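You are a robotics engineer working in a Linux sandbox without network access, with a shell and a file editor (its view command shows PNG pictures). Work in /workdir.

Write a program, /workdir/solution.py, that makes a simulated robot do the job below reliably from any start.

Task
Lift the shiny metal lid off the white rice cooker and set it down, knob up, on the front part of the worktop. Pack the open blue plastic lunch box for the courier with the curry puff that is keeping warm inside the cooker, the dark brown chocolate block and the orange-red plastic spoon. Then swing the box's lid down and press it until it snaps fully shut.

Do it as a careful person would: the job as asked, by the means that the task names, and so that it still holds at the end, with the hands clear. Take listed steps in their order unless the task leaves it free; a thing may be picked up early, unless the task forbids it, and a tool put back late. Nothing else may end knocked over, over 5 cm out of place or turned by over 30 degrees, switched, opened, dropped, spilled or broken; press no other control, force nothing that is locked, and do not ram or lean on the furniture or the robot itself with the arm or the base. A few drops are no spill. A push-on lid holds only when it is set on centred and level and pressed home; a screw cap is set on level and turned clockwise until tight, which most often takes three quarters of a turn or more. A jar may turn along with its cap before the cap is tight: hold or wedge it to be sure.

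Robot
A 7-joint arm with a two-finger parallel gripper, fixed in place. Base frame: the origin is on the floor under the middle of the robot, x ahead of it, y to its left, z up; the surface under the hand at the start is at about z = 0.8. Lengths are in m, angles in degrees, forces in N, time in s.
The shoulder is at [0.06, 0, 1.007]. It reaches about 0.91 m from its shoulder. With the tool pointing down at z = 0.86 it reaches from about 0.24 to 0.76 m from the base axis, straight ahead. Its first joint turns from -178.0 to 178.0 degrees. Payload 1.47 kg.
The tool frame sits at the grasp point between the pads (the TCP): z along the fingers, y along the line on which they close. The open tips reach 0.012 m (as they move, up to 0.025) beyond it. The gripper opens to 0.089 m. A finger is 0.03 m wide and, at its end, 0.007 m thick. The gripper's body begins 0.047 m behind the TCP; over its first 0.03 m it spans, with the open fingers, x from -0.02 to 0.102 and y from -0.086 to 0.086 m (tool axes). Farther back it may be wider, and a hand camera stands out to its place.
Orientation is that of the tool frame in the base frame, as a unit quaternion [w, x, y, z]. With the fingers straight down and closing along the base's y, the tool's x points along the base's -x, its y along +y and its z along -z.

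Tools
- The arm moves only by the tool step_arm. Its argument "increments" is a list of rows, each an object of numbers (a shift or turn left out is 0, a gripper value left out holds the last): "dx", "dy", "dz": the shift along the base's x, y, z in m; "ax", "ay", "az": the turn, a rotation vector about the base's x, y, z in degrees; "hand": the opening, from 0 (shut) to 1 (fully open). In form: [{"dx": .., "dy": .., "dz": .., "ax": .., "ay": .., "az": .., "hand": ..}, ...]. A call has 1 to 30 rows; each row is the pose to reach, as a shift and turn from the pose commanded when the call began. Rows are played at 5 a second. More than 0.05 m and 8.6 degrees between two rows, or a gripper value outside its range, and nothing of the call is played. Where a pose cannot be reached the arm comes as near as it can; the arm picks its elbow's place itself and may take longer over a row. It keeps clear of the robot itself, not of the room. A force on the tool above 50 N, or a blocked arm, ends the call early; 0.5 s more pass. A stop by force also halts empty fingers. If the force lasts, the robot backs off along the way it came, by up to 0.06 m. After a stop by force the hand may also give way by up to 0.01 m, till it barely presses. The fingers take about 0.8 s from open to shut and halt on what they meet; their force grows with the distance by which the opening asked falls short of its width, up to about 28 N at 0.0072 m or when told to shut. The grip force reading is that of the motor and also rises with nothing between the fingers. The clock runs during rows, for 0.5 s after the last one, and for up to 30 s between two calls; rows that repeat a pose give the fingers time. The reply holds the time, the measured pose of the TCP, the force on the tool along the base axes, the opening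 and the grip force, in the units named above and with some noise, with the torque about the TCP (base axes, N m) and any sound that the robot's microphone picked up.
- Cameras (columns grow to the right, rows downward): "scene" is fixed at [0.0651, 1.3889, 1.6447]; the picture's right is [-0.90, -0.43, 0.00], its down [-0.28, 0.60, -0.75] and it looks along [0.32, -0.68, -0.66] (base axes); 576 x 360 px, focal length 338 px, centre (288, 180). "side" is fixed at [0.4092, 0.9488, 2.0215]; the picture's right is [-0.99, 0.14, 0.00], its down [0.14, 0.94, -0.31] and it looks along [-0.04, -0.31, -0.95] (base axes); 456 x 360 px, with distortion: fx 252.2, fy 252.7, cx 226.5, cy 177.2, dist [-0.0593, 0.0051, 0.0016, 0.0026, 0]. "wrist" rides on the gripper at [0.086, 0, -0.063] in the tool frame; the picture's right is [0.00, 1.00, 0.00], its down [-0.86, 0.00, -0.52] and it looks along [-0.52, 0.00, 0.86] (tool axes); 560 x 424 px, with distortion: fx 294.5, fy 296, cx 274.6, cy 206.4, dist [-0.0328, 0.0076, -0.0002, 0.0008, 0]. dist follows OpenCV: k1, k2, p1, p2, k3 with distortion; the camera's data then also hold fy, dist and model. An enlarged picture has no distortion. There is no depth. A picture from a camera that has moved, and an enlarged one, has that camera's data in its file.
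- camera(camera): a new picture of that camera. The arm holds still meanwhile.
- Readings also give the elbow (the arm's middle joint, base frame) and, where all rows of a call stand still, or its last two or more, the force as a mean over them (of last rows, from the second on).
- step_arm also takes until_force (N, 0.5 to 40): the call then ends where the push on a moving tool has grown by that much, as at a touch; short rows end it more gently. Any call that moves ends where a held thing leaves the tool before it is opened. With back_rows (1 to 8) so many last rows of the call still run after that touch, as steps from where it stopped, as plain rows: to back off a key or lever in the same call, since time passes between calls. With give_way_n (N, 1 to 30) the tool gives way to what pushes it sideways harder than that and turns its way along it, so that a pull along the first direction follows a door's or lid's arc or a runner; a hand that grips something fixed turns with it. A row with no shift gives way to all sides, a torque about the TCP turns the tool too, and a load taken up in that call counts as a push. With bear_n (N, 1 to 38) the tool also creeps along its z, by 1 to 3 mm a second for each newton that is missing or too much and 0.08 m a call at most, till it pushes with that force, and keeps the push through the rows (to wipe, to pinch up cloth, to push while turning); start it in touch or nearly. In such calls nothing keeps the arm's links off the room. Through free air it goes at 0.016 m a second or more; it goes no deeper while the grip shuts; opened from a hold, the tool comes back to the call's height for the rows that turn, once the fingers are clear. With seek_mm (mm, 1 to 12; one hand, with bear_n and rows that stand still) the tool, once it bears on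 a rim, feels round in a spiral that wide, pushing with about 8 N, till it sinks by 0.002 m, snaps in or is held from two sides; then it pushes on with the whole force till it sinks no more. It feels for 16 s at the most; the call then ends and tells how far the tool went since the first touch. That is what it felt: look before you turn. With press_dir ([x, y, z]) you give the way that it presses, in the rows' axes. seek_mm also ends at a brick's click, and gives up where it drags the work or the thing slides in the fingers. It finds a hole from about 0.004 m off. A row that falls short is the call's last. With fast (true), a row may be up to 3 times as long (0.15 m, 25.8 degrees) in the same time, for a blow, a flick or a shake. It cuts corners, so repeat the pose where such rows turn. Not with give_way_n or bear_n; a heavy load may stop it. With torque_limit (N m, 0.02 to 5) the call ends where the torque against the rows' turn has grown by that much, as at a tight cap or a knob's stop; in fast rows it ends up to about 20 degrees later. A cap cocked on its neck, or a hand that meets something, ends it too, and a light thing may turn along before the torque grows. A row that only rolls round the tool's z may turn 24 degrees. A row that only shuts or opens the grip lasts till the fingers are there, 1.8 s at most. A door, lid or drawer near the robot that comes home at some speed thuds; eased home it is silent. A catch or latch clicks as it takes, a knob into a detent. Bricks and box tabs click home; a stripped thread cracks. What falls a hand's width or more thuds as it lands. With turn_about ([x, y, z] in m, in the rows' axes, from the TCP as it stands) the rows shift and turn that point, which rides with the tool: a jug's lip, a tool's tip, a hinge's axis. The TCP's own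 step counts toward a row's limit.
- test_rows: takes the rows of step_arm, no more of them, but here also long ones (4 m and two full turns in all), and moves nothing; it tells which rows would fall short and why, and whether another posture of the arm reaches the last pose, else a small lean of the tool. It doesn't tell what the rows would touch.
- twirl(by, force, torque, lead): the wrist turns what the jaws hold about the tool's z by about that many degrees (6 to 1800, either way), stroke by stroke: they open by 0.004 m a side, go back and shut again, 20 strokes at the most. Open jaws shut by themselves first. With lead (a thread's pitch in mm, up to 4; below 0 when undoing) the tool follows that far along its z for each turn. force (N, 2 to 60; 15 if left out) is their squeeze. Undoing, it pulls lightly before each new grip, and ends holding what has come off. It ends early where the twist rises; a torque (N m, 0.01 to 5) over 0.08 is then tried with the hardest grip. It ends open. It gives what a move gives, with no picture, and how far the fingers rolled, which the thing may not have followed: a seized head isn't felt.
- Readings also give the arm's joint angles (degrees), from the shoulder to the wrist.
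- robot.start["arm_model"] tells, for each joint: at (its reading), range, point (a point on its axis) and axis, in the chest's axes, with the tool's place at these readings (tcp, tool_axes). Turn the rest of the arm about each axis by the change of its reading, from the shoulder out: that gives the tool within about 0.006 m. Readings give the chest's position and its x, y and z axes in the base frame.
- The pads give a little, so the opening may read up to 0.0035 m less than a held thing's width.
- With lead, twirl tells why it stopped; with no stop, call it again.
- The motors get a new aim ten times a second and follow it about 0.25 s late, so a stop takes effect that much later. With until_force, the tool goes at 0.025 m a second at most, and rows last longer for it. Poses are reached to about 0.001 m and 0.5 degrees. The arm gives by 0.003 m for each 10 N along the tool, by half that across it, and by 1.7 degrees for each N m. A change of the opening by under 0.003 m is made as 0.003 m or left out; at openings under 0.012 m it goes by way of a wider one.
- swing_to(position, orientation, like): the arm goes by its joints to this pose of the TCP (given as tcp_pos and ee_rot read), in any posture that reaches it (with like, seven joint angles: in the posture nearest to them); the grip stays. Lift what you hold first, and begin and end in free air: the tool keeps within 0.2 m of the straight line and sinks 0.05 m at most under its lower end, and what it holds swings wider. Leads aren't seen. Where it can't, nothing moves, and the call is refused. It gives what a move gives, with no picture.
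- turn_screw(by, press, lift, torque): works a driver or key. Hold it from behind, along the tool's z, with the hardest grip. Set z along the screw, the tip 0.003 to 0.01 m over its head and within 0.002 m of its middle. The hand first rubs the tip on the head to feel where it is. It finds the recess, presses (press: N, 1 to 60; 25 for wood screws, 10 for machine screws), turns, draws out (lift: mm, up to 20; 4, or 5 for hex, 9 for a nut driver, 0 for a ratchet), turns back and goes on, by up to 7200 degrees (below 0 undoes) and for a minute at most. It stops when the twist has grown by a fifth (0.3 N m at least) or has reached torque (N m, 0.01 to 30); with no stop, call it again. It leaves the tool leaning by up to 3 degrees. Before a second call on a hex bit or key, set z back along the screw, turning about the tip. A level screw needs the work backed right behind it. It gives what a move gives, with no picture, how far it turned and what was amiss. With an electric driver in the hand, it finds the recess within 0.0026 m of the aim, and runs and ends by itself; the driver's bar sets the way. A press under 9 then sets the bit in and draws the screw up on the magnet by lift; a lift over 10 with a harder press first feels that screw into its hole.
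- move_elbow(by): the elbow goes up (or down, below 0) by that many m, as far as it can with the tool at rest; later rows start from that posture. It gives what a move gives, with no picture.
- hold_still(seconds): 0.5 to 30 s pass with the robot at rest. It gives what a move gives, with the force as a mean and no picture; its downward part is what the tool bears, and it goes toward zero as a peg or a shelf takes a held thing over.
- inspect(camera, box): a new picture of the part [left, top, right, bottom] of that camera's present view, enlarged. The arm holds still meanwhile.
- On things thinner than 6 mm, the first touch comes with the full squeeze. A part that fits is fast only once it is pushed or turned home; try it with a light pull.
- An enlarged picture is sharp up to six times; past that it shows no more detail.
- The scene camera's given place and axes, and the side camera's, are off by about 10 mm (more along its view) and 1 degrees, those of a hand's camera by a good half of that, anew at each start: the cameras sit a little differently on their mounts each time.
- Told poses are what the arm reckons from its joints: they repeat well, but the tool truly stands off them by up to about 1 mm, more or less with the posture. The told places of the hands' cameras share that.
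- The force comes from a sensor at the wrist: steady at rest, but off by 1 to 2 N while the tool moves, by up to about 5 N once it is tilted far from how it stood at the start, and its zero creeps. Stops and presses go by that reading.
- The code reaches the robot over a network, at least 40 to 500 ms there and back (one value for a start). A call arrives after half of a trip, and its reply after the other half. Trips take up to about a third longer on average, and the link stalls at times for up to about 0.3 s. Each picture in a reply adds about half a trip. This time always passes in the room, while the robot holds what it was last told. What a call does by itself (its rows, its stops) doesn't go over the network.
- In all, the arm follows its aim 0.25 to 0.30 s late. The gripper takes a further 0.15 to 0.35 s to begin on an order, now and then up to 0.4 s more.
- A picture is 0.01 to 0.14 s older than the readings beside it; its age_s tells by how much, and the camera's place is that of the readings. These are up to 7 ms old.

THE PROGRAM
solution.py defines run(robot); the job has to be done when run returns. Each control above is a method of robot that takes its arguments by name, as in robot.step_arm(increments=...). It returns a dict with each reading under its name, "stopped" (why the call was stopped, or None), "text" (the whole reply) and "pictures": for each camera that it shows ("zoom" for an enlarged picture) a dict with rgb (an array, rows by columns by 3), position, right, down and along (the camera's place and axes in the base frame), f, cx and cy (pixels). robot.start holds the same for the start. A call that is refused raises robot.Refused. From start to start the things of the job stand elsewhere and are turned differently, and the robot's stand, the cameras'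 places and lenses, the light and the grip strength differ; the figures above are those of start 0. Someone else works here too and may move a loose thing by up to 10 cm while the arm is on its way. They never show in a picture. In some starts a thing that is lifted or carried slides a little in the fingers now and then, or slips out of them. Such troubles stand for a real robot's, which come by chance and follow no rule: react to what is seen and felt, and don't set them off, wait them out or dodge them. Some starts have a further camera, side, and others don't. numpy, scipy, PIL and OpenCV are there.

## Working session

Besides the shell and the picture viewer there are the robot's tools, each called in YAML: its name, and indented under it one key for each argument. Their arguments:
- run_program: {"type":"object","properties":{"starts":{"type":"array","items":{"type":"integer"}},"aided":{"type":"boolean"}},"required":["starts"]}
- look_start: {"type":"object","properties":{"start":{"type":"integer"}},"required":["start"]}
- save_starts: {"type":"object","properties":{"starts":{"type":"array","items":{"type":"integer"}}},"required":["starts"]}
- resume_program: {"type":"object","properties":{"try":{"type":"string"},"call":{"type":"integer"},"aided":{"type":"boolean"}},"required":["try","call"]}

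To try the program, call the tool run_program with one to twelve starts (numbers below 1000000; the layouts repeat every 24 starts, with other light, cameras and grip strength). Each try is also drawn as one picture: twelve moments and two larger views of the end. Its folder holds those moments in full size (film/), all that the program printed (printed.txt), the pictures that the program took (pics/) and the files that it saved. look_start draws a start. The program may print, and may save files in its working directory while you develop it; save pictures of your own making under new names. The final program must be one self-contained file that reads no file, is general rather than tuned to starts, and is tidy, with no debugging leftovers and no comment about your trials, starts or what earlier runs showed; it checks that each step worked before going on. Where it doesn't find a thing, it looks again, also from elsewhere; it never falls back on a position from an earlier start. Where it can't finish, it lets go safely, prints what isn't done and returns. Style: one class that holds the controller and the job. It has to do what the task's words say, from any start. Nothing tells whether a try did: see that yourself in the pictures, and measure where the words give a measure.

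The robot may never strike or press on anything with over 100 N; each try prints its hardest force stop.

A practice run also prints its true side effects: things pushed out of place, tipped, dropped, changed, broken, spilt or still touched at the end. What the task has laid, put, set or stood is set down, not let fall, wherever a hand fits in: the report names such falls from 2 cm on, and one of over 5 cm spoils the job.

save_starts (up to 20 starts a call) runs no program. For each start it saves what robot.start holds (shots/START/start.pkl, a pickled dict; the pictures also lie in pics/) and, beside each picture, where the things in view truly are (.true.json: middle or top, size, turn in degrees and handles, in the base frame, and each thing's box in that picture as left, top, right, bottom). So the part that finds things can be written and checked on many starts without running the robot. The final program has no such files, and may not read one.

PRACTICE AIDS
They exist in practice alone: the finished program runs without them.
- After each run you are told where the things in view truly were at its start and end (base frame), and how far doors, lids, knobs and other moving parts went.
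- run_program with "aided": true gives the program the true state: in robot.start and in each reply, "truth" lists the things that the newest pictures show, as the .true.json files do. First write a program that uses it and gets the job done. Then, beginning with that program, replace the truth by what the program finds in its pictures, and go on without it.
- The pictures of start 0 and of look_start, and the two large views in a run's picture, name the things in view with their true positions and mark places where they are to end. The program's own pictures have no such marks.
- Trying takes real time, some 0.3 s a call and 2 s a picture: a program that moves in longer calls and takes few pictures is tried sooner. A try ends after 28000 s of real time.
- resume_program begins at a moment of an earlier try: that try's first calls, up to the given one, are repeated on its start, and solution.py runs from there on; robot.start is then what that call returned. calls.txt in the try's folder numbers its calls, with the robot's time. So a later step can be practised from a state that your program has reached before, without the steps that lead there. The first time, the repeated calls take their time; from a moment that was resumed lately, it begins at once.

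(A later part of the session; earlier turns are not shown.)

```bash
cd /workdir; c() { sed -e 's/stopped in row/STOP/; s/the held thing left the tool/LEFT/; s/\[[-0-9, ]*\] *\(STOP.*\)\?$/\1/' | cut -c1-125; }; awk '/plan_grasp curry/{p=1} /plan_grasp choc/{p=0} p' runs/015_start53/log.txt | c | uniq -f4 | head -90
```

```text
PLAN plan_grasp curry puff cost 20.6 [0.745 0.238 0.873] r 0.72 yaw,lean [-19.  -9. -14.] 3.0s
  t86 [0.7146, 0.2454, 0.9785] F [0.5, 0.1, 0.0] w 0.0888 0.0 
  t87 [0.7146, 0.2454, 0.9786] F [0.4, 0.0, 0.0] w 0.058 0.0 
  t89 [0.7298, 0.2423, 0.9271] F [0.2, -0.2, -0.1] w 0.058 0.1 
  t93 [0.7444, 0.238, 0.873] F [0.0, 0.2, 0.0] w 0.058 0.1 
  t95 [0.7444, 0.2379, 0.8731] F [0.1, 0.2, 0.0] w 0.0459 0.1 
  t96 [0.7444, 0.2379, 0.8731] F [0.1, 0.2, 0.1] w 0.0459 0.1 
  t97 [0.7444, 0.238, 0.8732] F [0.1, 0.4, 0.1] w 0.0423 1.3 
  t99 [0.7444, 0.238, 0.8732] F [0.1, 0.3, 0.2] w 0.0423 1.5 
  t100 [0.7444, 0.2379, 0.8732] F [0.0, 0.1, 0.0] w 0.0451 0.0 
  t102 [0.7443, 0.238, 0.8733] F [0.0, 0.1, 0.4] w 0.042 3.2 
  t103 [0.7443, 0.238, 0.8733] F [0.0, 0.2, 0.4] w 0.042 3.3 
  t105 [0.741, 0.2387, 0.8847] F [0.2, 0.3, -0.6] w 0.0417 2.7 
  t107 [0.7141, 0.2449, 0.9783] F [0.3, -0.1, -0.5] w 0.042 3.2 
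PLAN plan_packing curry puff cost 3.5 [0.332 0.207 0.835] r 0.34 yaw,lean [  9.  -2. -17.] 1.8s
  t111 [0.5259, 0.2533, 1.06] F [-0.3, 0.3, -0.2] w 0.0395 0.1 STOP 11: LEFT heard: thud
RECOVER
  t113 [0.526, 0.2533, 1.0602] F [0.4, 0.4, -0.2] w 0.0395 0.1 
find curry puff
SEEN scene curry puff [0.568 0.251 0.8  ] -174 0 was None
  t115 [0.5097, 0.2243, 1.0412] F [-0.2, 0.1, -0.1] w 0.0395 0.0 
  t117 [0.5098, 0.2244, 1.0412] F [-0.1, 0.1, 0.0] w 0.0885 0.0 
PLAN plan_grasp curry puff cost 18.1 [0.56  0.255 0.833] r 0.56 yaw,lean [162. -13.  -3.] 2.8s
  t126 [0.5244, 0.2439, 1.12] F [0.2, 0.0, 0.1] w 0.0885 0.0 
  t132 [0.5396, 0.2694, 1.1201] F [0.0, 0.5, -0.1] w 0.0885 0.0 
  t135 [0.5442, 0.2745, 0.9399] F [0.5, 0.3, 0.1] w 0.0885 0.1 
  t137 [0.5441, 0.2745, 0.9397] F [0.5, 0.1, 0.0] w 0.0577 0.2 
  t139 [0.5511, 0.2649, 0.8861] F [0.0, 0.2, -0.1] w 0.0577 0.0 
  t143 [0.5601, 0.2545, 0.8332] F [0.3, -0.1, -0.1] w 0.0577 0.1 
  t145 [0.5601, 0.2546, 0.8332] F [0.4, -0.1, 0.0] w 0.0456 0.0 
  t146 [0.5601, 0.2546, 0.8332] F [0.3, 0.1, 0.1] w 0.0456 0.1 
  t148 [0.5601, 0.2545, 0.8333] F [0.4, -0.3, 0.3] w 0.0428 0.2 
  t149 [0.5601, 0.2545, 0.8333] F [0.3, -0.4, 0.4] w 0.0428 0.3 
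  t151 [0.5601, 0.2545, 0.8333] F [0.2, -0.1, 0.0] w 0.0456 0.0 
  t153 [0.5601, 0.2546, 0.8337] F [0.4, 0.0, 0.0] w 0.0428 2.2 STOP 2: LEFT
  t154 [0.5601, 0.2546, 0.8337] F [0.2, 0.1, -0.1] w 0.0395 0.8 
  t155 [0.5602, 0.2546, 0.8337] F [0.3, 0.0, 0.2] w 0.0423 0.0 
  t157 [0.5601, 0.2546, 0.8337] F [0.1, -0.1, 0.3] w 0.0384 4.4 
  t158 [0.5601, 0.2546, 0.8337] F [0.2, 0.0, 0.4] w 0.0384 4.6 
  t160 [0.5577, 0.2569, 0.8452] F [0.1, 0.1, 0.1] w 0.0364 0.0 STOP 3: LEFT
RECOVER
  t161 [0.5578, 0.2569, 0.8451] F [0.1, 0.2, 0.1] w 0.0364 0.3 
  t163 [0.5445, 0.2718, 0.9306] F [0.4, 0.1, -0.1] w 0.0364 0.1 
find curry puff
SEEN scene curry puff [0.566 0.253 0.8  ] -170 0 was None
  t169 [0.5346, 0.2544, 1.0594] F [0.3, 0.1, -0.1] w 0.0364 0.0 
  t175 [0.5197, 0.2323, 1.0596] F [-0.1, 0.1, -0.1] w 0.0364 0.0 
  t178 [0.5154, 0.2259, 1.0439] F [0.0, -0.3, 0.2] w 0.0364 0.0 
  t179 [0.5155, 0.226, 1.0442] F [0.0, 0.0, 0.3] w 0.0888 0.1 
PLAN plan_grasp curry puff cost 16.0 [0.56  0.256 0.832] r 0.56 yaw,lean [165. -12.  -4.] 2.9s
  t188 [0.5285, 0.2466, 1.06] F [0.3, -0.1, 0.1] w 0.0888 0.0 
  t194 [0.5414, 0.2702, 1.0598] F [0.4, 0.2, 0.1] w 0.0888 0.1 
  t196 [0.5428, 0.2729, 0.9388] F [0.3, 0.1, -0.3] w 0.0888 0.1 
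  t198 [0.5428, 0.2728, 0.9389] F [0.3, 0.0, -0.3] w 0.058 0.2 
  t200 [0.5519, 0.2645, 0.8869] F [0.2, 0.1, -0.1] w 0.058 0.1 
  t204 [0.5596, 0.2558, 0.8329] F [0.4, -0.1, -0.1] w 0.058 0.0 
  t206 [0.5595, 0.2558, 0.8329] F [0.3, 0.0, 0.0] w 0.0459 0.1 
  t207 [0.5595, 0.2558, 0.8329] F [0.2, 0.0, -0.1] w 0.0459 0.0 
  t208 [0.5596, 0.2558, 0.833] F [0.4, -0.2, 0.2] w 0.042 0.4 
  t210 [0.5595, 0.2558, 0.8329] F [0.3, -0.1, 0.1] w 0.042 0.1 
  t211 [0.5596, 0.2559, 0.8332] F [0.7, 0.1, 0.8] w 0.0395 1.8 
  t213 [0.5596, 0.2559, 0.8332] F [0.8, 0.0, 0.8] w 0.0395 1.2 
  t214 [0.5598, 0.2558, 0.8321] F [0.6, 0.0, 0.1] w 0.0423 0.1 
  t216 [0.5598, 0.2558, 0.8323] F [0.4, -0.2, 0.5] w 0.0389 4.4 
  t217 [0.5598, 0.2558, 0.8323] F [0.5, -0.1, 0.6] w 0.0389 4.5 
  t219 [0.558, 0.2579, 0.8439] F [0.5, 0.1, -0.6] w 0.0389 4.5 
  t221 [0.5423, 0.2729, 0.9396] F [0.3, 0.1, -0.1] w 0.0364 0.1 STOP 6: LEFT
RECOVER
  t222 [0.5423, 0.2729, 0.9397] F [0.3, 0.0, -0.1] w 0.0364 0.1 
find curry puff
SEEN scene curry puff [0.551 0.266 0.8  ] -172 0 was None
  t228 [0.5255, 0.2598, 1.0601] F [0.4, 0.0, -0.1] w 0.0364 0.2 
  t234 [0.5046, 0.2437, 1.06] F [-0.1, -0.1, 0.2] w 0.0364 0.0 
  t237 [0.4976, 0.2373, 1.0422] F [-0.1, 0.0, -0.1] w 0.0364 0.0 
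  t239 [0.4977, 0.2374, 1.0423] F [0.0, -0.1, -0.1] w 0.0885 0.1 
PLAN plan_grasp curry puff cost 10.4 [0.55  0.268 0.829] r 0.56 yaw,lean [158.  -5.   0.] 2.7s
  t247 [0.5207, 0.2573, 1.0606] F [0.2, -0.1, 0.1] w 0.0885 0.0 
  t252 [0.5439, 0.2757, 1.0595] F [0.1, 0.1, 0.0] w 0.0885 0.1 
  t255 [0.5456, 0.2768, 0.9381] F [0.1, 0.0, -0.3] w 0.0885 0.1 
  t257 [0.5456, 0.2768, 0.9382] F [0.1, 0.0, -0.1] w 0.0577 0.0 
  t259 [0.5474, 0.2729, 0.8839] F [0.4, 0.1, 0.2] w 0.0577 0.1 
  t263 [0.5499, 0.2672, 0.8291] F [0.1, 0.1, -0.1] w 0.0577 0.0 
  t264 [0.5498, 0.2672, 0.8292] F [0.0, 0.1, -0.2] w 0.0456 0.1 
  t266 [0.5498, 0.2672, 0.8292] F [0.0, 0.1, -0.2] w 0.0456 0.2 
  t268 [0.5498, 0.2672, 0.8292] F [0.1, 0.1, -0.1] w 0.0423 0.1 
  t269 [0.5498, 0.2672, 0.8292] F [0.1, 0.0, -0.2] w 0.0423 0.1 
  t270 [0.5498, 0.2672, 0.8292] F [0.0, 0.0, 0.0] w 0.0395 0.1 
  t271 [0.5498, 0.2672, 0.8292] F [0.1, 0.1, -0.1] w 0.0395 0.0 
  t273 [0.5498, 0.2672, 0.8292] F [0.1, 0.1, -0.2] w 0.0356 0.0 
  t274 [0.5498, 0.2672, 0.8292] F [0.2, 0.2, -0.2] w 0.0356 0.0 
```

```bash
cd /workdir; ls; cat build.sh; wc -l src/*
```

```text
__pycache__
base.py
build.sh
fake.py
g.py
lay.py
log.txt
mont.py
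pics
pk.py
rep.sh
runs
sh.py
shots
solution.py
src
start0
t_kin.py
t_rect.py
t_room.py
tab.py
v
#!/bin/bash
# usage: build.sh truth|dev|final
cd /workdir/src
case $1 in
truth) cat a_geo.py c_arm.py e_job.py x_truth.py > ../solution.py;;
dev) cat a_geo.py b_vision.py c_arm.py d_look.py e_job.py y_dev.py > ../solution.py;;
final) cat a_geo.py b_vision.py c_arm.py d_look.py e_job.py z_run.py > ../solution.py;;
esac
python3 -m py_compile ../solution.py
  278 src/a_geo.py
  336 src/c_arm.py
  215 src/e_job.py
  102 src/x_truth.py
    4 src/z_run.py
  935 total
```

```bash
cd /workdir; cat src/a_geo.py
```

```text
"""Take the lid off the rice cooker, pack the lunch box and snap it shut."""
from types import SimpleNamespace

import cv2
import numpy as np
from scipy import ndimage
from scipy.optimize import differential_evolution, least_squares
from scipy.spatial.transform import Rotation

# Sizes are in metres, angles in radians unless they go through DEG.
DEG = np.pi / 180
UP = np.array([0.0, 0.0, 1.0])
TABLE = 0.8
FULL_OPENING, SMALLEST_GRIP_STEP = 0.089, 0.0031
TRAVEL_HEIGHT = TABLE + 0.25

POT_RADIUS, POT_FLOOR, POT_RIM = 0.09, TABLE + 0.042, TABLE + 0.16
COOKER_RADIUS = 0.125
LID_RADIUS, LID_HEIGHT, LID_SEAT = 0.101, 0.056, TABLE + 0.154
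KNOB_RADIUS, KNOB_GRIP_HEIGHT = 0.0185, 0.057

BOX_HALF, BOX_INNER = np.array([0.105, 0.069]), np.array([0.091, 0.055])
BOX_FLOOR, BOX_RIM = TABLE + 0.004, TABLE + 0.043
HINGE = np.array([0.0, 0.071, TABLE + 0.044])
FLAP_DEPTH, FLAP_OPEN = 0.031, 105 * DEG

SIZES = {"curry puff": np.array([0.076, 0.042, 0.022]),
         "chocolate": np.array([0.045, 0.032, 0.02]),
         "spoon": np.array([0.13, 0.036, 0.007])}
HANDLE_WIDTH, BOWL_LENGTH = 0.01, 0.052

# How each thing is gripped: spare opening, height of the fingertips and of the grip over its
# foot, limits of the hand's skew, pitch and roll, and least/best/most shift along it.
GRASPS = {
    "lid": SimpleNamespace(spare=0.034, gap=0.028, height=0.048),
    "curry puff": SimpleNamespace(spare=0.016, gap=0.002, height=0.009, skew=15 * DEG, pitch=30 * DEG,
                                  roll=16 * DEG, along=(-0.012, 0.0, 0.012)),
    "chocolate": SimpleNamespace(spare=0.022, gap=0.003, height=0.009, skew=8 * DEG, pitch=30 * DEG,
                                 roll=12 * DEG, along=(-0.006, 0.0, 0.006)),
    "spoon": SimpleNamespace(spare=0.018, gap=0.0, height=0.002, skew=10 * DEG, pitch=25 * DEG,
                             roll=4.5 * DEG, along=(-0.045, -0.012, -0.008))}
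HOVER, RELEASE_SPARE = 0.11, 0.01

# Where the items go in the box's frame; the lane along the hinge is kept for the spoon.
SLOTS = {"curry puff": [(0.038, -0.018), (-0.038, -0.018)],
         "chocolate": [(0.05, -0.02), (-0.05, -0.02)],
         "spoon": [(0.0, 0.028)]}
SPOON_LANE = 0.006

# The lid's middle is aimed this far behind the worktop's front edge.
LID_DEPTH = 0.18

CELL = 0.005
GRID = np.stack(np.meshgrid(np.arange(-0.2, 1.0, CELL), np.arange(-0.9, 1.0, CELL), TABLE,
                            indexing="ij"), axis=-1)[:, :, 0]


# ---------------------------------------------------------------- geometry

def norm(v):
    return np.linalg.norm(v, axis=-1)


def unit(v):
    return v / np.maximum(norm(v), 1e-9)[..., None]


def dot(a, b):
    return np.sum(a * b, axis=-1)


def vec(x, y, z):
    return np.stack(np.broadcast_arrays(x, y, z), axis=-1).astype(float)


def heading(angle):
    return vec(np.cos(angle), np.sin(angle), 0)


def azimuth(v):
    return np.arctan2(v[..., 1], v[..., 0])


def flat(v):
    return v * [1, 1, 0]


def wrap(angle):
    return (angle + np.pi) % (2 * np.pi) - np.pi


def turn(rotation_vector):
    v = np.asarray(rotation_vector, float)
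    return Rotation.from_rotvec(v.reshape(-1, 3)).as_matrix().reshape(v.shape + (3,))


def spin(angle):
    return turn(vec(0, 0, angle))


def apply(rotation, v):
    return np.einsum("...ij,...j->...i", rotation, v)


def attitude(yaw, pitch=0.0, roll=0.0):
    """Tool axes, fingers down, camera toward yaw. Pitch lifts the camera, roll one finger."""
    return (spin(yaw) @ turn(vec(roll, 0, 0)) @ turn(vec(0, -np.asarray(pitch), 0))
            @ np.diag([1.0, -1.0, -1.0]))


def lean_and_yaw(rotation):
    """Split tool axes into a lean from upright (a rotation vector) and a yaw."""
    axis = np.cross(-UP, rotation[:, 2])
    lean = unit(axis) * np.arctan2(norm(axis), -rotation[2, 2])
    return lean, azimuth(turn(-lean) @ rotation[:, 0])


def excess(value, limit):
    return np.maximum(value - limit, 0)


def prism_distance(points, half, bottom, top, radius=0.0):
    """Signed distance to an upright prism on a rounded rectangle around the origin."""
    q = np.abs(points[..., :2]) - half + radius
    side = norm(np.maximum(q, 0)) + np.minimum(q.max(axis=-1), 0) - radius
    height = np.maximum(bottom - points[..., 2], points[..., 2] - top)
    return (np.hypot(np.maximum(side, 0), np.maximum(height, 0))
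            + np.minimum(np.maximum(side, height), 0))


def cylinder_distance(points, radius, bottom, top):
    return prism_distance(points, radius, bottom, top, radius)


def into(thing, points):
    """Base-frame points in the frame of a thing that has a place and a yaw."""
    return (points - flat(thing.at)) @ spin(thing.yaw)


def out_of(thing, points):
    return np.asarray(points) @ spin(thing.yaw).T + flat(thing.at)


def flap_axes(angle):
    """Axes of the box's lid in the box's frame; they are the box's own when it is shut."""
    return turn(vec(-angle, 0, 0))


def ring(radius, z, count=48):
    return heading(np.arange(count) * 2 * np.pi / count) * radius + UP * z


def rounded_rectangle(half, radius, z):
    angles = (np.arange(4)[:, None] + np.linspace(0, 1, 6)).ravel() * np.pi / 2
    signs = np.repeat([[1, 1], [-1, 1], [-1, -1], [1, -1]], 6, axis=0)
    centres = signs * (np.asarray(half) - radius)
    return vec(centres[:, 0], centres[:, 1], z) + heading(angles) * radius


def tip_reach(opening):
    """How far the fingertips stand beyond the TCP at this opening."""
    return np.sqrt(0.055 ** 2 - (opening / 2 - 0.009) ** 2) - 0.03


def hand_points(opening):
    """Points on the edges of the fingers, knuckles, body and camera, in tool axes."""
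    y, tip = opening / 2, tip_reach(opening)
    swing = np.arcsin((y - 0.009) / 0.055) + 27 * DEG
    knuckle = (0.007, 0.035 + 0.056 * np.sin(swing), 0.056 * np.cos(swing) - 0.091)
    both_sides = [
        [(0.016, y, tip - 0.04), (0.016, y, tip), (0.0, y, tip)],
        [(0.016, y + 0.007, tip - 0.04), (0.016, y + 0.007, tip)],
        [(0.009, y + 0.0135, tip - 0.009), (0.009, y + 0.0135, tip - 0.038),
         (0.009, y + 0.02, tip - 0.046), knuckle],
        [(0.029, 0.0, -0.047), (0.029, 0.03, -0.047), (0.038, 0.01, -0.15), (0.04, 0.02, -0.26)],
        [(0.018, 0.052, -0.047), (0.018, 0.047, -0.15), (0.02, 0.04, -0.26)]]
    one_side = [
        [(0.036, 0.005, -0.122), (0.0745, 0.013, -0.077), (0.0975, 0.013, -0.065),
         (0.1095, 0.013, -0.085), (0.0875, 0.013, -0.098)],
        [(-0.034, 0.018, -0.083), (-0.056, 0.018, -0.083), (-0.056, 0.018, -0.12)]]
    points = []
    for line in both_sides + one_side:
        mirrors = [(sx, sy, 1) for sx in ((1, -1) if line in both_sides else (1,)) for sy in (1, -1)]
        for a, b in zip(np.array(line), np.array(line[1:])):
            run = np.linspace(a, b, int(norm(b - a) / (0.016 if b[2] > -0.2 else 0.04)) + 2)
            points += [run * mirror for mirror in mirrors]
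    return np.unique(np.round(np.vstack(points), 4), axis=0)


def outline(opening, load):
    """Points on the hand and on what it holds, in tool axes."""
    return np.vstack([hand_points(opening)] + ([load.points] if load else []))


def lowest_tip(rotation, opening):
    """How far the lowest fingertip corner lies below the TCP."""
    down = -rotation[..., 2, :]
    return (0.016 * np.abs(down[..., 0]) + (opening / 2 + 0.007) * np.abs(down[..., 1])
            + tip_reach(opening) * down[..., 2])


def footprint(name):
    """Points around the foot of a thing, in its own frame."""
    if name == "lid":
        return ring(LID_RADIUS, 0, 40)
    half = SIZES[name][:2] / 2
    if name == "spoon":
        bowl = ring(1, 0, 12) * [BOWL_LENGTH / 2, half[1], 0] + [half[0] - BOWL_LENGTH / 2, 0, 0]
        handle = [(x, y * HANDLE_WIDTH / 2, 0) for x in np.linspace(-half[0], 0, 5) for y in (-1, 1)]
        return np.vstack([bowl, handle])
    corners = rounded_rectangle(half, 0.006 if name == "chocolate" else 0.015, 0)[::2]
    return np.vstack([corners, ring(1, 0, 4) * np.r_[half, 0]])


def grip_lines(name, thing):
    """The yaws of the hand at which an item can be gripped, each with its width there."""
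    length, width = SIZES[name][0], HANDLE_WIDTH if name == "spoon" else SIZES[name][1]
    lines = [(thing.yaw, width), (thing.yaw + np.pi, width)]
    if name == "chocolate":
        lines += [(thing.yaw + np.pi / 2, length), (thing.yaw - np.pi / 2, length)]
    return lines


def grip_pose(name, thing, rot, width, along=0.0):
    """The tool pose with these axes whose fingers stand on either side of a thing."""
    style = GRASPS[name]
    middle = thing.at + heading(thing.yaw) * np.asarray(along)[..., None] + UP * style.height
    rise = style.gap + lowest_tip(rot, width) - style.height
    return middle + rot[..., 2] * (rise / rot[..., 2, 2])[..., None], rot


def as_load(name, thing, pose, width):
    """How a thing sits in the hand: the tool's axes in its frame, its foot and outline in the tool's."""
    pos, rot = pose
    own_axes = spin(-(azimuth(rot[:, 0]) if name == "lid" else thing.yaw)) @ rot
    foot = (thing.at - pos) @ rot
    return SimpleNamespace(name=name, width=width, rot=own_axes, foot=foot,
                           points=foot + footprint(name) @ own_axes)


def carried(pose, before, after):
    """A tool pose that has moved along with a thing."""
    rot = spin(after.yaw - before.yaw)
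    return after.at + rot @ (pose[0] - before.at), rot @ pose[1]


def has_moved(before, after, distance, angle):
    return norm(after.at - before.at) > distance or abs(wrap(after.yaw - before.yaw)) > angle


def placed(points, pos, rot):
    """Points given in tool axes, for each of several tool poses."""
    return pos[..., None, :] + points @ np.swapaxes(rot, -1, -2)


def on_map(values, points):
    """What a map over GRID holds at these points."""
    cells = np.rint((points[..., :2] - GRID[0, 0, :2]) / CELL).astype(int)
    cells = np.clip(cells, 0, np.array(values.shape) - 1)
    return values[cells[..., 0], cells[..., 1]]


def signed_distance(inside):
    """For each cell of a map, how far it lies inside the marked area; negative outside."""
    return (ndimage.distance_transform_edt(inside) - ndimage.distance_transform_edt(~inside)) * CELL


def shortfall(margin, distance):
    """A cost for coming closer than the margin: about one for the first millimetre."""
    missing = excess(margin, distance) * 1000
    return missing + missing ** 2 / 5


def search(cost, bounds, rounds=30):
    """Minimise a cost that takes one array of candidates per bounded variable."""
    found = differential_evolution(lambda x: cost(*x), bounds, maxiter=rounds, popsize=12, tol=0,
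                                   seed=0, polish=False, vectorized=True, updating="deferred")
    return found.x, found.fun
```

```bash
cd /workdir; cat src/c_arm.py
```

```text
class LunchPacker:
    """The controller of the arm, what it knows of the room, and the job."""

    def __init__(self, robot):
        self.robot = robot
        self.things = {}
        self.load = None
        self.flap = FLAP_OPEN
        self.opening = robot.start["grip_width"]
        self.note(robot.start)
        model = robot.start["arm_model"]
        points, axes = np.array(model["point"]), np.array(model["axis"])
        hand = np.array(model["tcp"]) - points[5]
        self.shoulder = points[1] + robot.start["chest position"]
        self.upper_arm, self.forearm = norm(points[3] - points[1]), norm(points[5] - points[3])
        self.forearm_bend = np.arccos(unit(points[5] - points[3]) @ axes[4])
        camera = robot.start["pictures"]["wrist"]
        self.camera_place = (camera["position"] - self.pos) @ self.rot
        self.camera_axis = camera["along"] @ self.rot
        self.hand_length = hand @ axes[6]
        self.wrist_offset = norm(hand - self.hand_length * axes[6])

    # ------------------------------------------------------------ moving

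    def note(self, reply):
        self.reply = reply
        self.pos = np.array(reply["tcp_pos"])
        self.rot = Rotation.from_quat(np.roll(reply["ee_rot"], -1)).as_matrix()

    def follow(self, poses, pace=0.035, **guards):
        """Move through the poses in even rows. False if the arm was stopped on the way."""
        rows, (pos, rot) = [], (self.pos, self.rot)
        for goal, goal_rot in poses:
            twist = Rotation.from_matrix(goal_rot @ rot.T).as_rotvec()
            count = int(max(norm(goal - pos) / pace, norm(twist) / (7 * DEG))) + 1
            rows += [(pos + (goal - pos) * k / count, turn(twist * k / count) @ rot)
                     for k in range(1, count + 1)]
            pos, rot = goal, goal_rot
        for first in range(0, len(rows), 22):
            increments = []
            for pos, rot in rows[first:first + 22]:
                twist = Rotation.from_matrix(rot @ self.rot.T).as_rotvec(degrees=True)
                values = np.r_[pos - self.pos, twist].tolist()
                increments.append(dict(zip(("dx", "dy", "dz", "ax", "ay", "az"), values)))
            self.note(self.robot.step_arm(increments=increments + increments[-1:], **guards))
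            if self.reply["stopped"]:
                return False
        return True

    def go(self, *poses, pace=0.035):
        """Move through free air."""
        if not self.follow(poses, pace):
            raise RuntimeError(self.reply["stopped"])
        if norm(self.pos - poses[-1][0]) > 0.008:
            raise RuntimeError("the arm fell short of its aim")

    def shift(self, step, pace=0.035):
        self.go((self.pos + step, self.rot), pace=pace)

    def touch(self, goal, rot, force):
        """Creep toward the goal. True if the tool met something on the way."""
        return not self.follow([(goal, rot)], 0.005, until_force=force)

    def grip(self, opening, **options):
        row = {"hand": float(np.clip(opening / FULL_OPENING, 0, 1))}
        self.note(self.robot.step_arm(increments=[row, row], **options))
        self.opening = opening

    def squeeze(self, width, force=4.6, stiffness=1400):
        """Close on soft food of about this width until it is held with about this force."""
        opening = width + 0.0035
        for _ in range(7):
            if abs(opening - self.opening) < SMALLEST_GRIP_STEP:
                self.grip(max(opening, self.opening) + SMALLEST_GRIP_STEP)
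            self.grip(opening)
            self.note(self.robot.hold_still(seconds=0.5))
            lacking = force - self.reply["grasp_force"]
            if abs(lacking) < 1.3:
                return
            opening -= max(lacking, -2) / stiffness

    def polar(self, pos, rot, wrist_angle):
        """A pose as radius, bearing, height, yaw and lean, all seen from the shoulder."""
        out = flat(pos - self.shoulder)
        lean, yaw = lean_and_yaw(spin(-azimuth(out)) @ rot)
        yaw = wrap(yaw + wrist_angle) - wrist_angle
        return np.array([norm(out), azimuth(out), pos[2], yaw, lean[0], lean[1]])

    def route(self, start, goal, radius, height):
        """Poses that rise to the height, draw in to the radius, swing across and reach out."""
        def raised(state, limit=np.inf):
            return np.r_[min(state[0], limit), state[1], max(state[2], height), state[3:]]

        corners = [start, raised(start), raised(start, radius), raised(goal, radius), raised(goal), goal]
        states = [start]
        for a, b in zip(corners, corners[1:]):
            lengths = np.abs(b - a) * [1, max(a[0], b[0]), 1, 0.22, 0.25, 0.25]
            length = max(norm(lengths[:3]), norm(lengths[3:]) + 0.22 * abs(b[1] - a[1]))
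            states += list(np.linspace(a, b, int(np.ceil(length / 0.028 - 0.02)) + 1)[1:])
        reach, bearing, z, yaw, lean_x, lean_y = np.array(states + [goal])[1:].T
        pos = flat(self.shoulder) + heading(bearing) * reach[:, None] + UP * z[:, None]
        return pos, spin(bearing) @ turn(vec(lean_x, lean_y, 0)) @ attitude(yaw)

    def travel(self, pos, rot):
        """Go to a pose by the clearest route, and a low one if the hand carries something."""
        start = self.polar(self.pos, self.rot, self.reply["joint angles"][6] * DEG)
        goal = self.polar(pos, rot, self.posture(pos, rot)[3])
        points = outline(self.reply["grip_width"], self.load)

        def cost(route):
            return (np.sum(self.pose_cost(*route, points, 0.03) + 0.3)
                    + np.sum(route[0][:, 2] - TABLE) * (5 if self.load else 0))

        routes = [self.route(start, goal, radius, TABLE + height)
                  for radius in (np.inf, 0.48, 0.4, 0.33, 0.26) for height in (0.13, 0.2, 0.26, 0.32)]
        self.go(*zip(*min(routes, key=cost)))
        if abs(self.reply["joint angles"][2]) > 15:
            self.note(self.robot.move_elbow(by=0.15))

    # ---------------------------------------------------------- planning

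    def posture(self, pos, rot):
        """With the elbow up: the wrist's place, the forearm's way and the last two joint angles."""
        axis, forearm = rot[..., 2], unit(flat(pos - self.shoulder))
        for _ in range(6):
            across = unit(forearm - dot(forearm, axis)[..., None] * axis)
            wrist = pos - self.hand_length * axis - self.wrist_offset * across - self.shoulder
            span = norm(wrist)
            corner = (span ** 2 + self.forearm ** 2 - self.upper_arm ** 2) / (2 * span * self.forearm)
            rise = np.arcsin(wrist[..., 2] / span) - np.arccos(np.clip(corner, -1, 1)) - self.forearm_bend
            forearm = unit(flat(wrist)) * np.cos(rise)[..., None] + UP * np.sin(rise)[..., None]
        return (wrist + self.shoulder, forearm, np.arccos(dot(forearm, axis)),
                np.arctan2(-dot(across, rot[..., 1]), dot(across, rot[..., 0])))

    def strain(self, pos, rot):
        """A cost for poses near the ends of the arm's reach or of its wrist's ranges."""
        wrist, _, bend, roll = self.posture(pos, rot)
        wrist = wrist - self.shoulder
        ahead = dot(wrist, unit(flat(pos - self.shoulder)))
        return (shortfall(0.035, self.upper_arm + self.forearm - norm(wrist)) + shortfall(0.125, ahead)
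                + excess(22, bend / DEG) ** 2 / 20 + excess(np.abs(roll) / DEG, 152) ** 2 / 2)

    def distances(self, name, points):
        """Signed distances from points to one of the known things."""
        thing = self.things[name]
        local = into(thing, points)
        if name == "box":
            taper = np.clip((BOX_RIM - local[..., 2:]) / (BOX_RIM - BOX_FLOOR), 0, 1) * 0.011
            outer = prism_distance(local, BOX_HALF - taper, 0, BOX_RIM, 0.02)
            inner = prism_distance(local, BOX_HALF - taper - 0.003, -1, 2, 0.02)
            on_flap = (local - HINGE) @ flap_axes(self.flap) + flat(HINGE)
            flap = np.maximum(prism_distance(on_flap, BOX_HALF, 0, FLAP_DEPTH, 0.02),
                              -prism_distance(on_flap, BOX_HALF - 0.009, -1, FLAP_DEPTH - 0.009, 0.02))
            return np.minimum(np.maximum(outer, -inner), flap)
        if name == "cooker":
            return np.maximum(cylinder_distance(local, COOKER_RADIUS, 0, POT_RIM),
                              POT_RADIUS - norm(flat(local)))
        if name == "lid":
            return np.minimum(cylinder_distance(local, LID_RADIUS, 0, thing.at[2] + 0.02),
                              cylinder_distance(local, 0.04, 0, thing.at[2] + LID_HEIGHT))
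        size = SIZES[name]
        return prism_distance(local, size[:2] / 2, 0, thing.at[2] + size[2], size[1] / 3)

    def crowding(self, points, margin, ignore=None):
        """A cost for each set of points that comes near known things, clutter or the robot's foot."""
        low, high = points.reshape(-1, 3).min(axis=0), points.reshape(-1, 3).max(axis=0)
        foot = cylinder_distance(points - flat(self.shoulder), 0.08, 0, self.shoulder[2] + 0.06)
        cost = shortfall(0.02, foot.min(axis=-1))
        cost += 0.1 * shortfall(0.02, on_map(self.headroom, points).min(axis=-1))
        for name, thing in self.things.items():
            apart = norm(flat(np.clip(thing.at, low, high) - thing.at))
            if name != ignore and apart < (0.22 if name in ("box", "cooker", "lid") else 0.1):
                cost += shortfall(margin, self.distances(name, points).min(axis=-1))
        return cost

    def pose_cost(self, pos, rot, points, margin, ignore=None):
        """The cost of a tool pose for the joints, for these points on the hand and for the forearm."""
        wrist, forearm = self.posture(pos, rot)[:2]
        side = unit(np.cross(UP, forearm))
        arm = np.stack([wrist - forearm * back + side * out - UP * (0.06 - abs(out) / 3)
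                        for back in (0, 0.06, 0.12, 0.18) for out in (-0.08, 0, 0.08)], axis=-2)
        body = np.concatenate([placed(points, pos, rot), arm], axis=-2)
        return self.crowding(body, margin, ignore) + self.strain(pos, rot)

    def approach_cost(self, pos, rot, away, points, margin, ignore):
        """The cost of coming down to a hover that lies away from the pose, and on to the pose."""
        way = np.stack([pos + away * share for share in (0, 0.2, 0.45, 0.7, 1)] + [pos + away + UP * 0.05])
        return self.pose_cost(way, np.broadcast_to(rot, way.shape + (3,)), points, margin, ignore).max(axis=0)

    def plan_grasp(self, name):
        """The best tool pose at which to close on an item, and the width to expect."""
        thing, style = self.things[name], GRASPS[name]
        options = []
        for yaw, width in grip_lines(name, thing):
            points = hand_points(width + style.spare)

            def pose(skew, pitch, roll, along, yaw=yaw, width=width):
                return grip_pose(name, thing, attitude(yaw + skew, pitch, roll), width, along)

            def cost(skew, pitch, roll, along, pose=pose, points=points):
                pos, rot = pose(skew, pitch, roll, along)
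                return (self.approach_cost(pos, rot, -rot[..., 2] * HOVER, points, 0.012, name)
                        + 10 * (skew / style.skew) ** 2 + 6 * (pitch / style.pitch) ** 2
                        + 15 * (roll / style.roll) ** 2 + 1e4 * (along - style.along[1]) ** 2)

            best, value = search(cost, [(-style.skew, style.skew), (-style.pitch, style.pitch),
                                        (-style.roll, style.roll), style.along[::2]])
            options.append(SimpleNamespace(pose=pose(*best), width=width, cost=value + 200 * width))
        return min(options, key=lambda option: option.cost)

    def plan_knob_grasp(self):
        """The grasp on the lid's knob that leans so as to reach the best spot for the lid."""
        lid, width = self.things["lid"], 2 * KNOB_RADIUS
        swings = np.array([0, -20, 20, -45, 45]) * DEG
        options = []
        for pitch in (20, 34, 6):
            rot = attitude(azimuth(lid.at - self.shoulder) + swings, pitch * DEG)
            pos = grip_pose("lid", lid, rot, width)[0]
            costs = self.approach_cost(pos, rot, -rot[..., 2] * HOVER, hand_points(0.07), 0.012, "lid")
            costs += self.strain(pos + UP * 0.06, rot) + 3 * np.abs(swings) + abs(pitch - 20) / 5
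            pose = pos[costs.argmin()], rot[costs.argmin()]
            spot = self.plan_lid_spot(as_load("lid", lid, pose, width))
            options.append(SimpleNamespace(pose=pose, width=width, cost=costs.min() + spot.cost))
        return min(options, key=lambda option: option.cost)

    def plan_packing(self, name):
        """The best tool pose at which to let the held item go in the box, and the item's place."""
        box, load = self.things["box"], self.load
        slots, points = np.array(SLOTS[name]), outline(load.width + RELEASE_SPARE * 0.8, load)

        def pose(x, y, yaw):
            rot = spin(box.yaw + yaw) @ load.rot
            return out_of(box, vec(x, y, BOX_FLOOR)) - apply(rot, load.foot), rot

        def cost(x, y, yaw):
            pos, rot = pose(x, y, yaw)
            local = into(box, placed(load.points, pos, rot))
            total = shortfall(0.007, -prism_distance(local, BOX_INNER, -1, 2, 0.015).max(axis=-1))
            if name != "spoon":
                total += 0.3 * shortfall(0, SPOON_LANE - local[..., 1].max(axis=-1))
            return (total + self.approach_cost(pos, rot, UP * HOVER, points, 0.005, name)
                    + 150 * norm(np.c_[x, y][:, None] - slots).min(axis=-1))

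        found = [search(cost, [(-0.07, 0.07), (-0.04, 0.04), (yaw - np.pi / 2, yaw + np.pi / 2)])
                 for yaw in (0, np.pi)]
        (x, y, yaw), value = min(found, key=lambda option: option[1])
        place = SimpleNamespace(at=out_of(box, [x, y, BOX_FLOOR]), yaw=box.yaw + yaw)
        return SimpleNamespace(pose=pose(x, y, yaw), place=place, cost=value)

    def plan_lid_spot(self, load):
        """The roomiest spot in the front part of the worktop at which the lid can be set down."""
        cooker, along = self.things["cooker"].at, np.cross(UP, self.inward)
        bare = GRID[(self.room > 0) & (self.depth(GRID) > 0)]
        toward_open_end = along * np.sign(along @ (bare.mean(axis=0) - cooker))
        off_middle, aside = np.abs(self.depth(GRID) - LID_DEPTH), (cooker - GRID) @ toward_open_end
        usable = (self.room > LID_RADIUS - 0.01) & (off_middle < 0.125) & (aside < 0.17)
        if not usable.any():
            raise RuntimeError("no free spot for the lid")
        spots = GRID[usable]
        cost = (shortfall(0.016, self.room - LID_RADIUS) + 20 * off_middle + 450 * excess(off_middle, 0.056)
                + 450 * excess(aside, 0.11) + 30 * excess(-aside, 0.4))[usable]
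        for name in self.things.keys() - {"lid"}:
            heights = [0.005] if name in SIZES else [0.005, 0.04, 0.13, 0.17]
            gap = self.distances(name, spots[:, None] + vec(0, 0, heights)).min(axis=-1) - LID_RADIUS
            cost += shortfall(0.018, gap) + 120 * excess(0.08, gap)
        swing = np.repeat(np.array([0, -20, 20, -45, 45]) * DEG, len(spots))
        spots, cost = np.tile(spots, (5, 1)), np.tile(cost, 5) + 3 * np.abs(swing)
        rot = spin(azimuth(spots - self.shoulder) + swing) @ load.rot
        pos = spots - apply(rot, load.foot)
        cost += self.strain(pos, rot) + self.strain(pos + UP * HOVER, rot)
        best = np.argsort(cost)[np.unique(np.geomspace(1, len(cost), 400).astype(int)) - 1]
        cost = cost[best] + self.approach_cost(pos[best], rot[best], UP * HOVER, hand_points(0.06), 0.02, "lid")
        best = best[cost.argmin()]
        return SimpleNamespace(pose=(pos[best], rot[best]), cost=cost.min(),
                               place=SimpleNamespace(at=spots[best], yaw=0.0))

    def plan_swing(self):
        """Tool poses that put the shut fingers behind the box's lid and walk it down."""
        box = self.things["box"]
        angles = np.r_[self.flap, np.linspace(self.flap, 12 * DEG, 14)]
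        gaps = np.r_[0.034, np.full(14, 0.006)]
        tips = HINGE + apply(flap_axes(angles), vec(0, -0.115, FLAP_DEPTH + gaps))
        points = hand_points(0)

        def poses(x, yaw, pitch, roll):
            rot = attitude(yaw + azimuth(box.at - self.shoulder), pitch, roll)
            return out_of(box, tips + vec(x, 0, 0)[..., None, :]) - tip_reach(0) * rot[..., None, :, 2], rot

        def cost(x, yaw, pitch, roll):
            pos, rot = poses(x, yaw, pitch, roll)
            total = 8 * (pitch ** 2 + roll ** 2) / 0.2 + 1500 * x ** 2 + 6 * np.sin(
                azimuth(rot[..., 0]) - box.yaw) ** 2
            for k in (0, 4, 8, 14):
                total += self.pose_cost(pos[:, k], rot, points, 0.02, "box")
                on_flap = (into(box, placed(points[points[:, 2] < -0.02], pos[:, k], rot)) - HINGE
                           ) @ flap_axes(angles[k]) + flat(HINGE)
                total += shortfall(0.008, prism_distance(on_flap, BOX_HALF, 0, FLAP_DEPTH).min(axis=-1))
            return total + self.strain(pos[:, 0] + UP * 0.08, rot)

        found = [search(cost, [(-0.06, 0.06), (yaw - np.pi / 2, yaw + np.pi / 2), (-0.45, 0.45), (-0.45, 0.45)])
                 for yaw in (-np.pi / 2, np.pi / 2)]
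        best, value = min(found, key=lambda option: option[1])
        pos, rot = poses(*best)
        return SimpleNamespace(way=pos, rot=rot, cost=value)

    def plan_press(self):
        """The tool pose at which the shut fingers rest over the catch of the shut box."""
        tip = out_of(self.things["box"], [0, -0.052, HINGE[2] + FLAP_DEPTH])

        def pose(yaw, pitch, roll):
            rot = attitude(yaw, pitch, roll)
            return flat(tip - tip_reach(0) * rot[..., 2]) + vec(0, 0, tip[2] + lowest_tip(rot, 0)), rot

        def cost(yaw, pitch, roll):
            return (self.approach_cost(*pose(yaw, pitch, roll), UP * 0.04, hand_points(0), 0.02, "box")
                    + 100 * (pitch ** 2 + roll ** 2) + np.abs(wrap(yaw - azimuth(self.rot[:, 0]))))

        return pose(*search(cost, [(-np.pi, np.pi), (-0.4, 0.4), (-0.4, 0.4)])[0])

    def plan_view(self, target, distance, slant=12 * DEG):
        """A tool pose from which the hand's camera looks down on the target, clear of the fingers."""
        bearing = azimuth(target - self.shoulder)

        def pose(yaw, pitch, roll):
            rot = attitude(bearing + yaw, pitch, roll)
            sight = apply(rot, turn([0, slant, 0]) @ self.camera_axis)
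            return target - sight * distance - apply(rot, self.camera_place), rot, sight

        def cost(yaw, pitch, roll):
            pos, rot, sight = pose(yaw, pitch, roll)
            return (self.pose_cost(pos, rot, outline(FULL_OPENING, self.load), 0.035)
                    + 200 * (1 + sight[..., 2]) + np.abs(yaw) + 10 * roll ** 2)

        return pose(*search(cost, [(-2.2, 2.2), (-10 * DEG, 50 * DEG), (-0.4, 0.4)], 15)[0])[:2]
```

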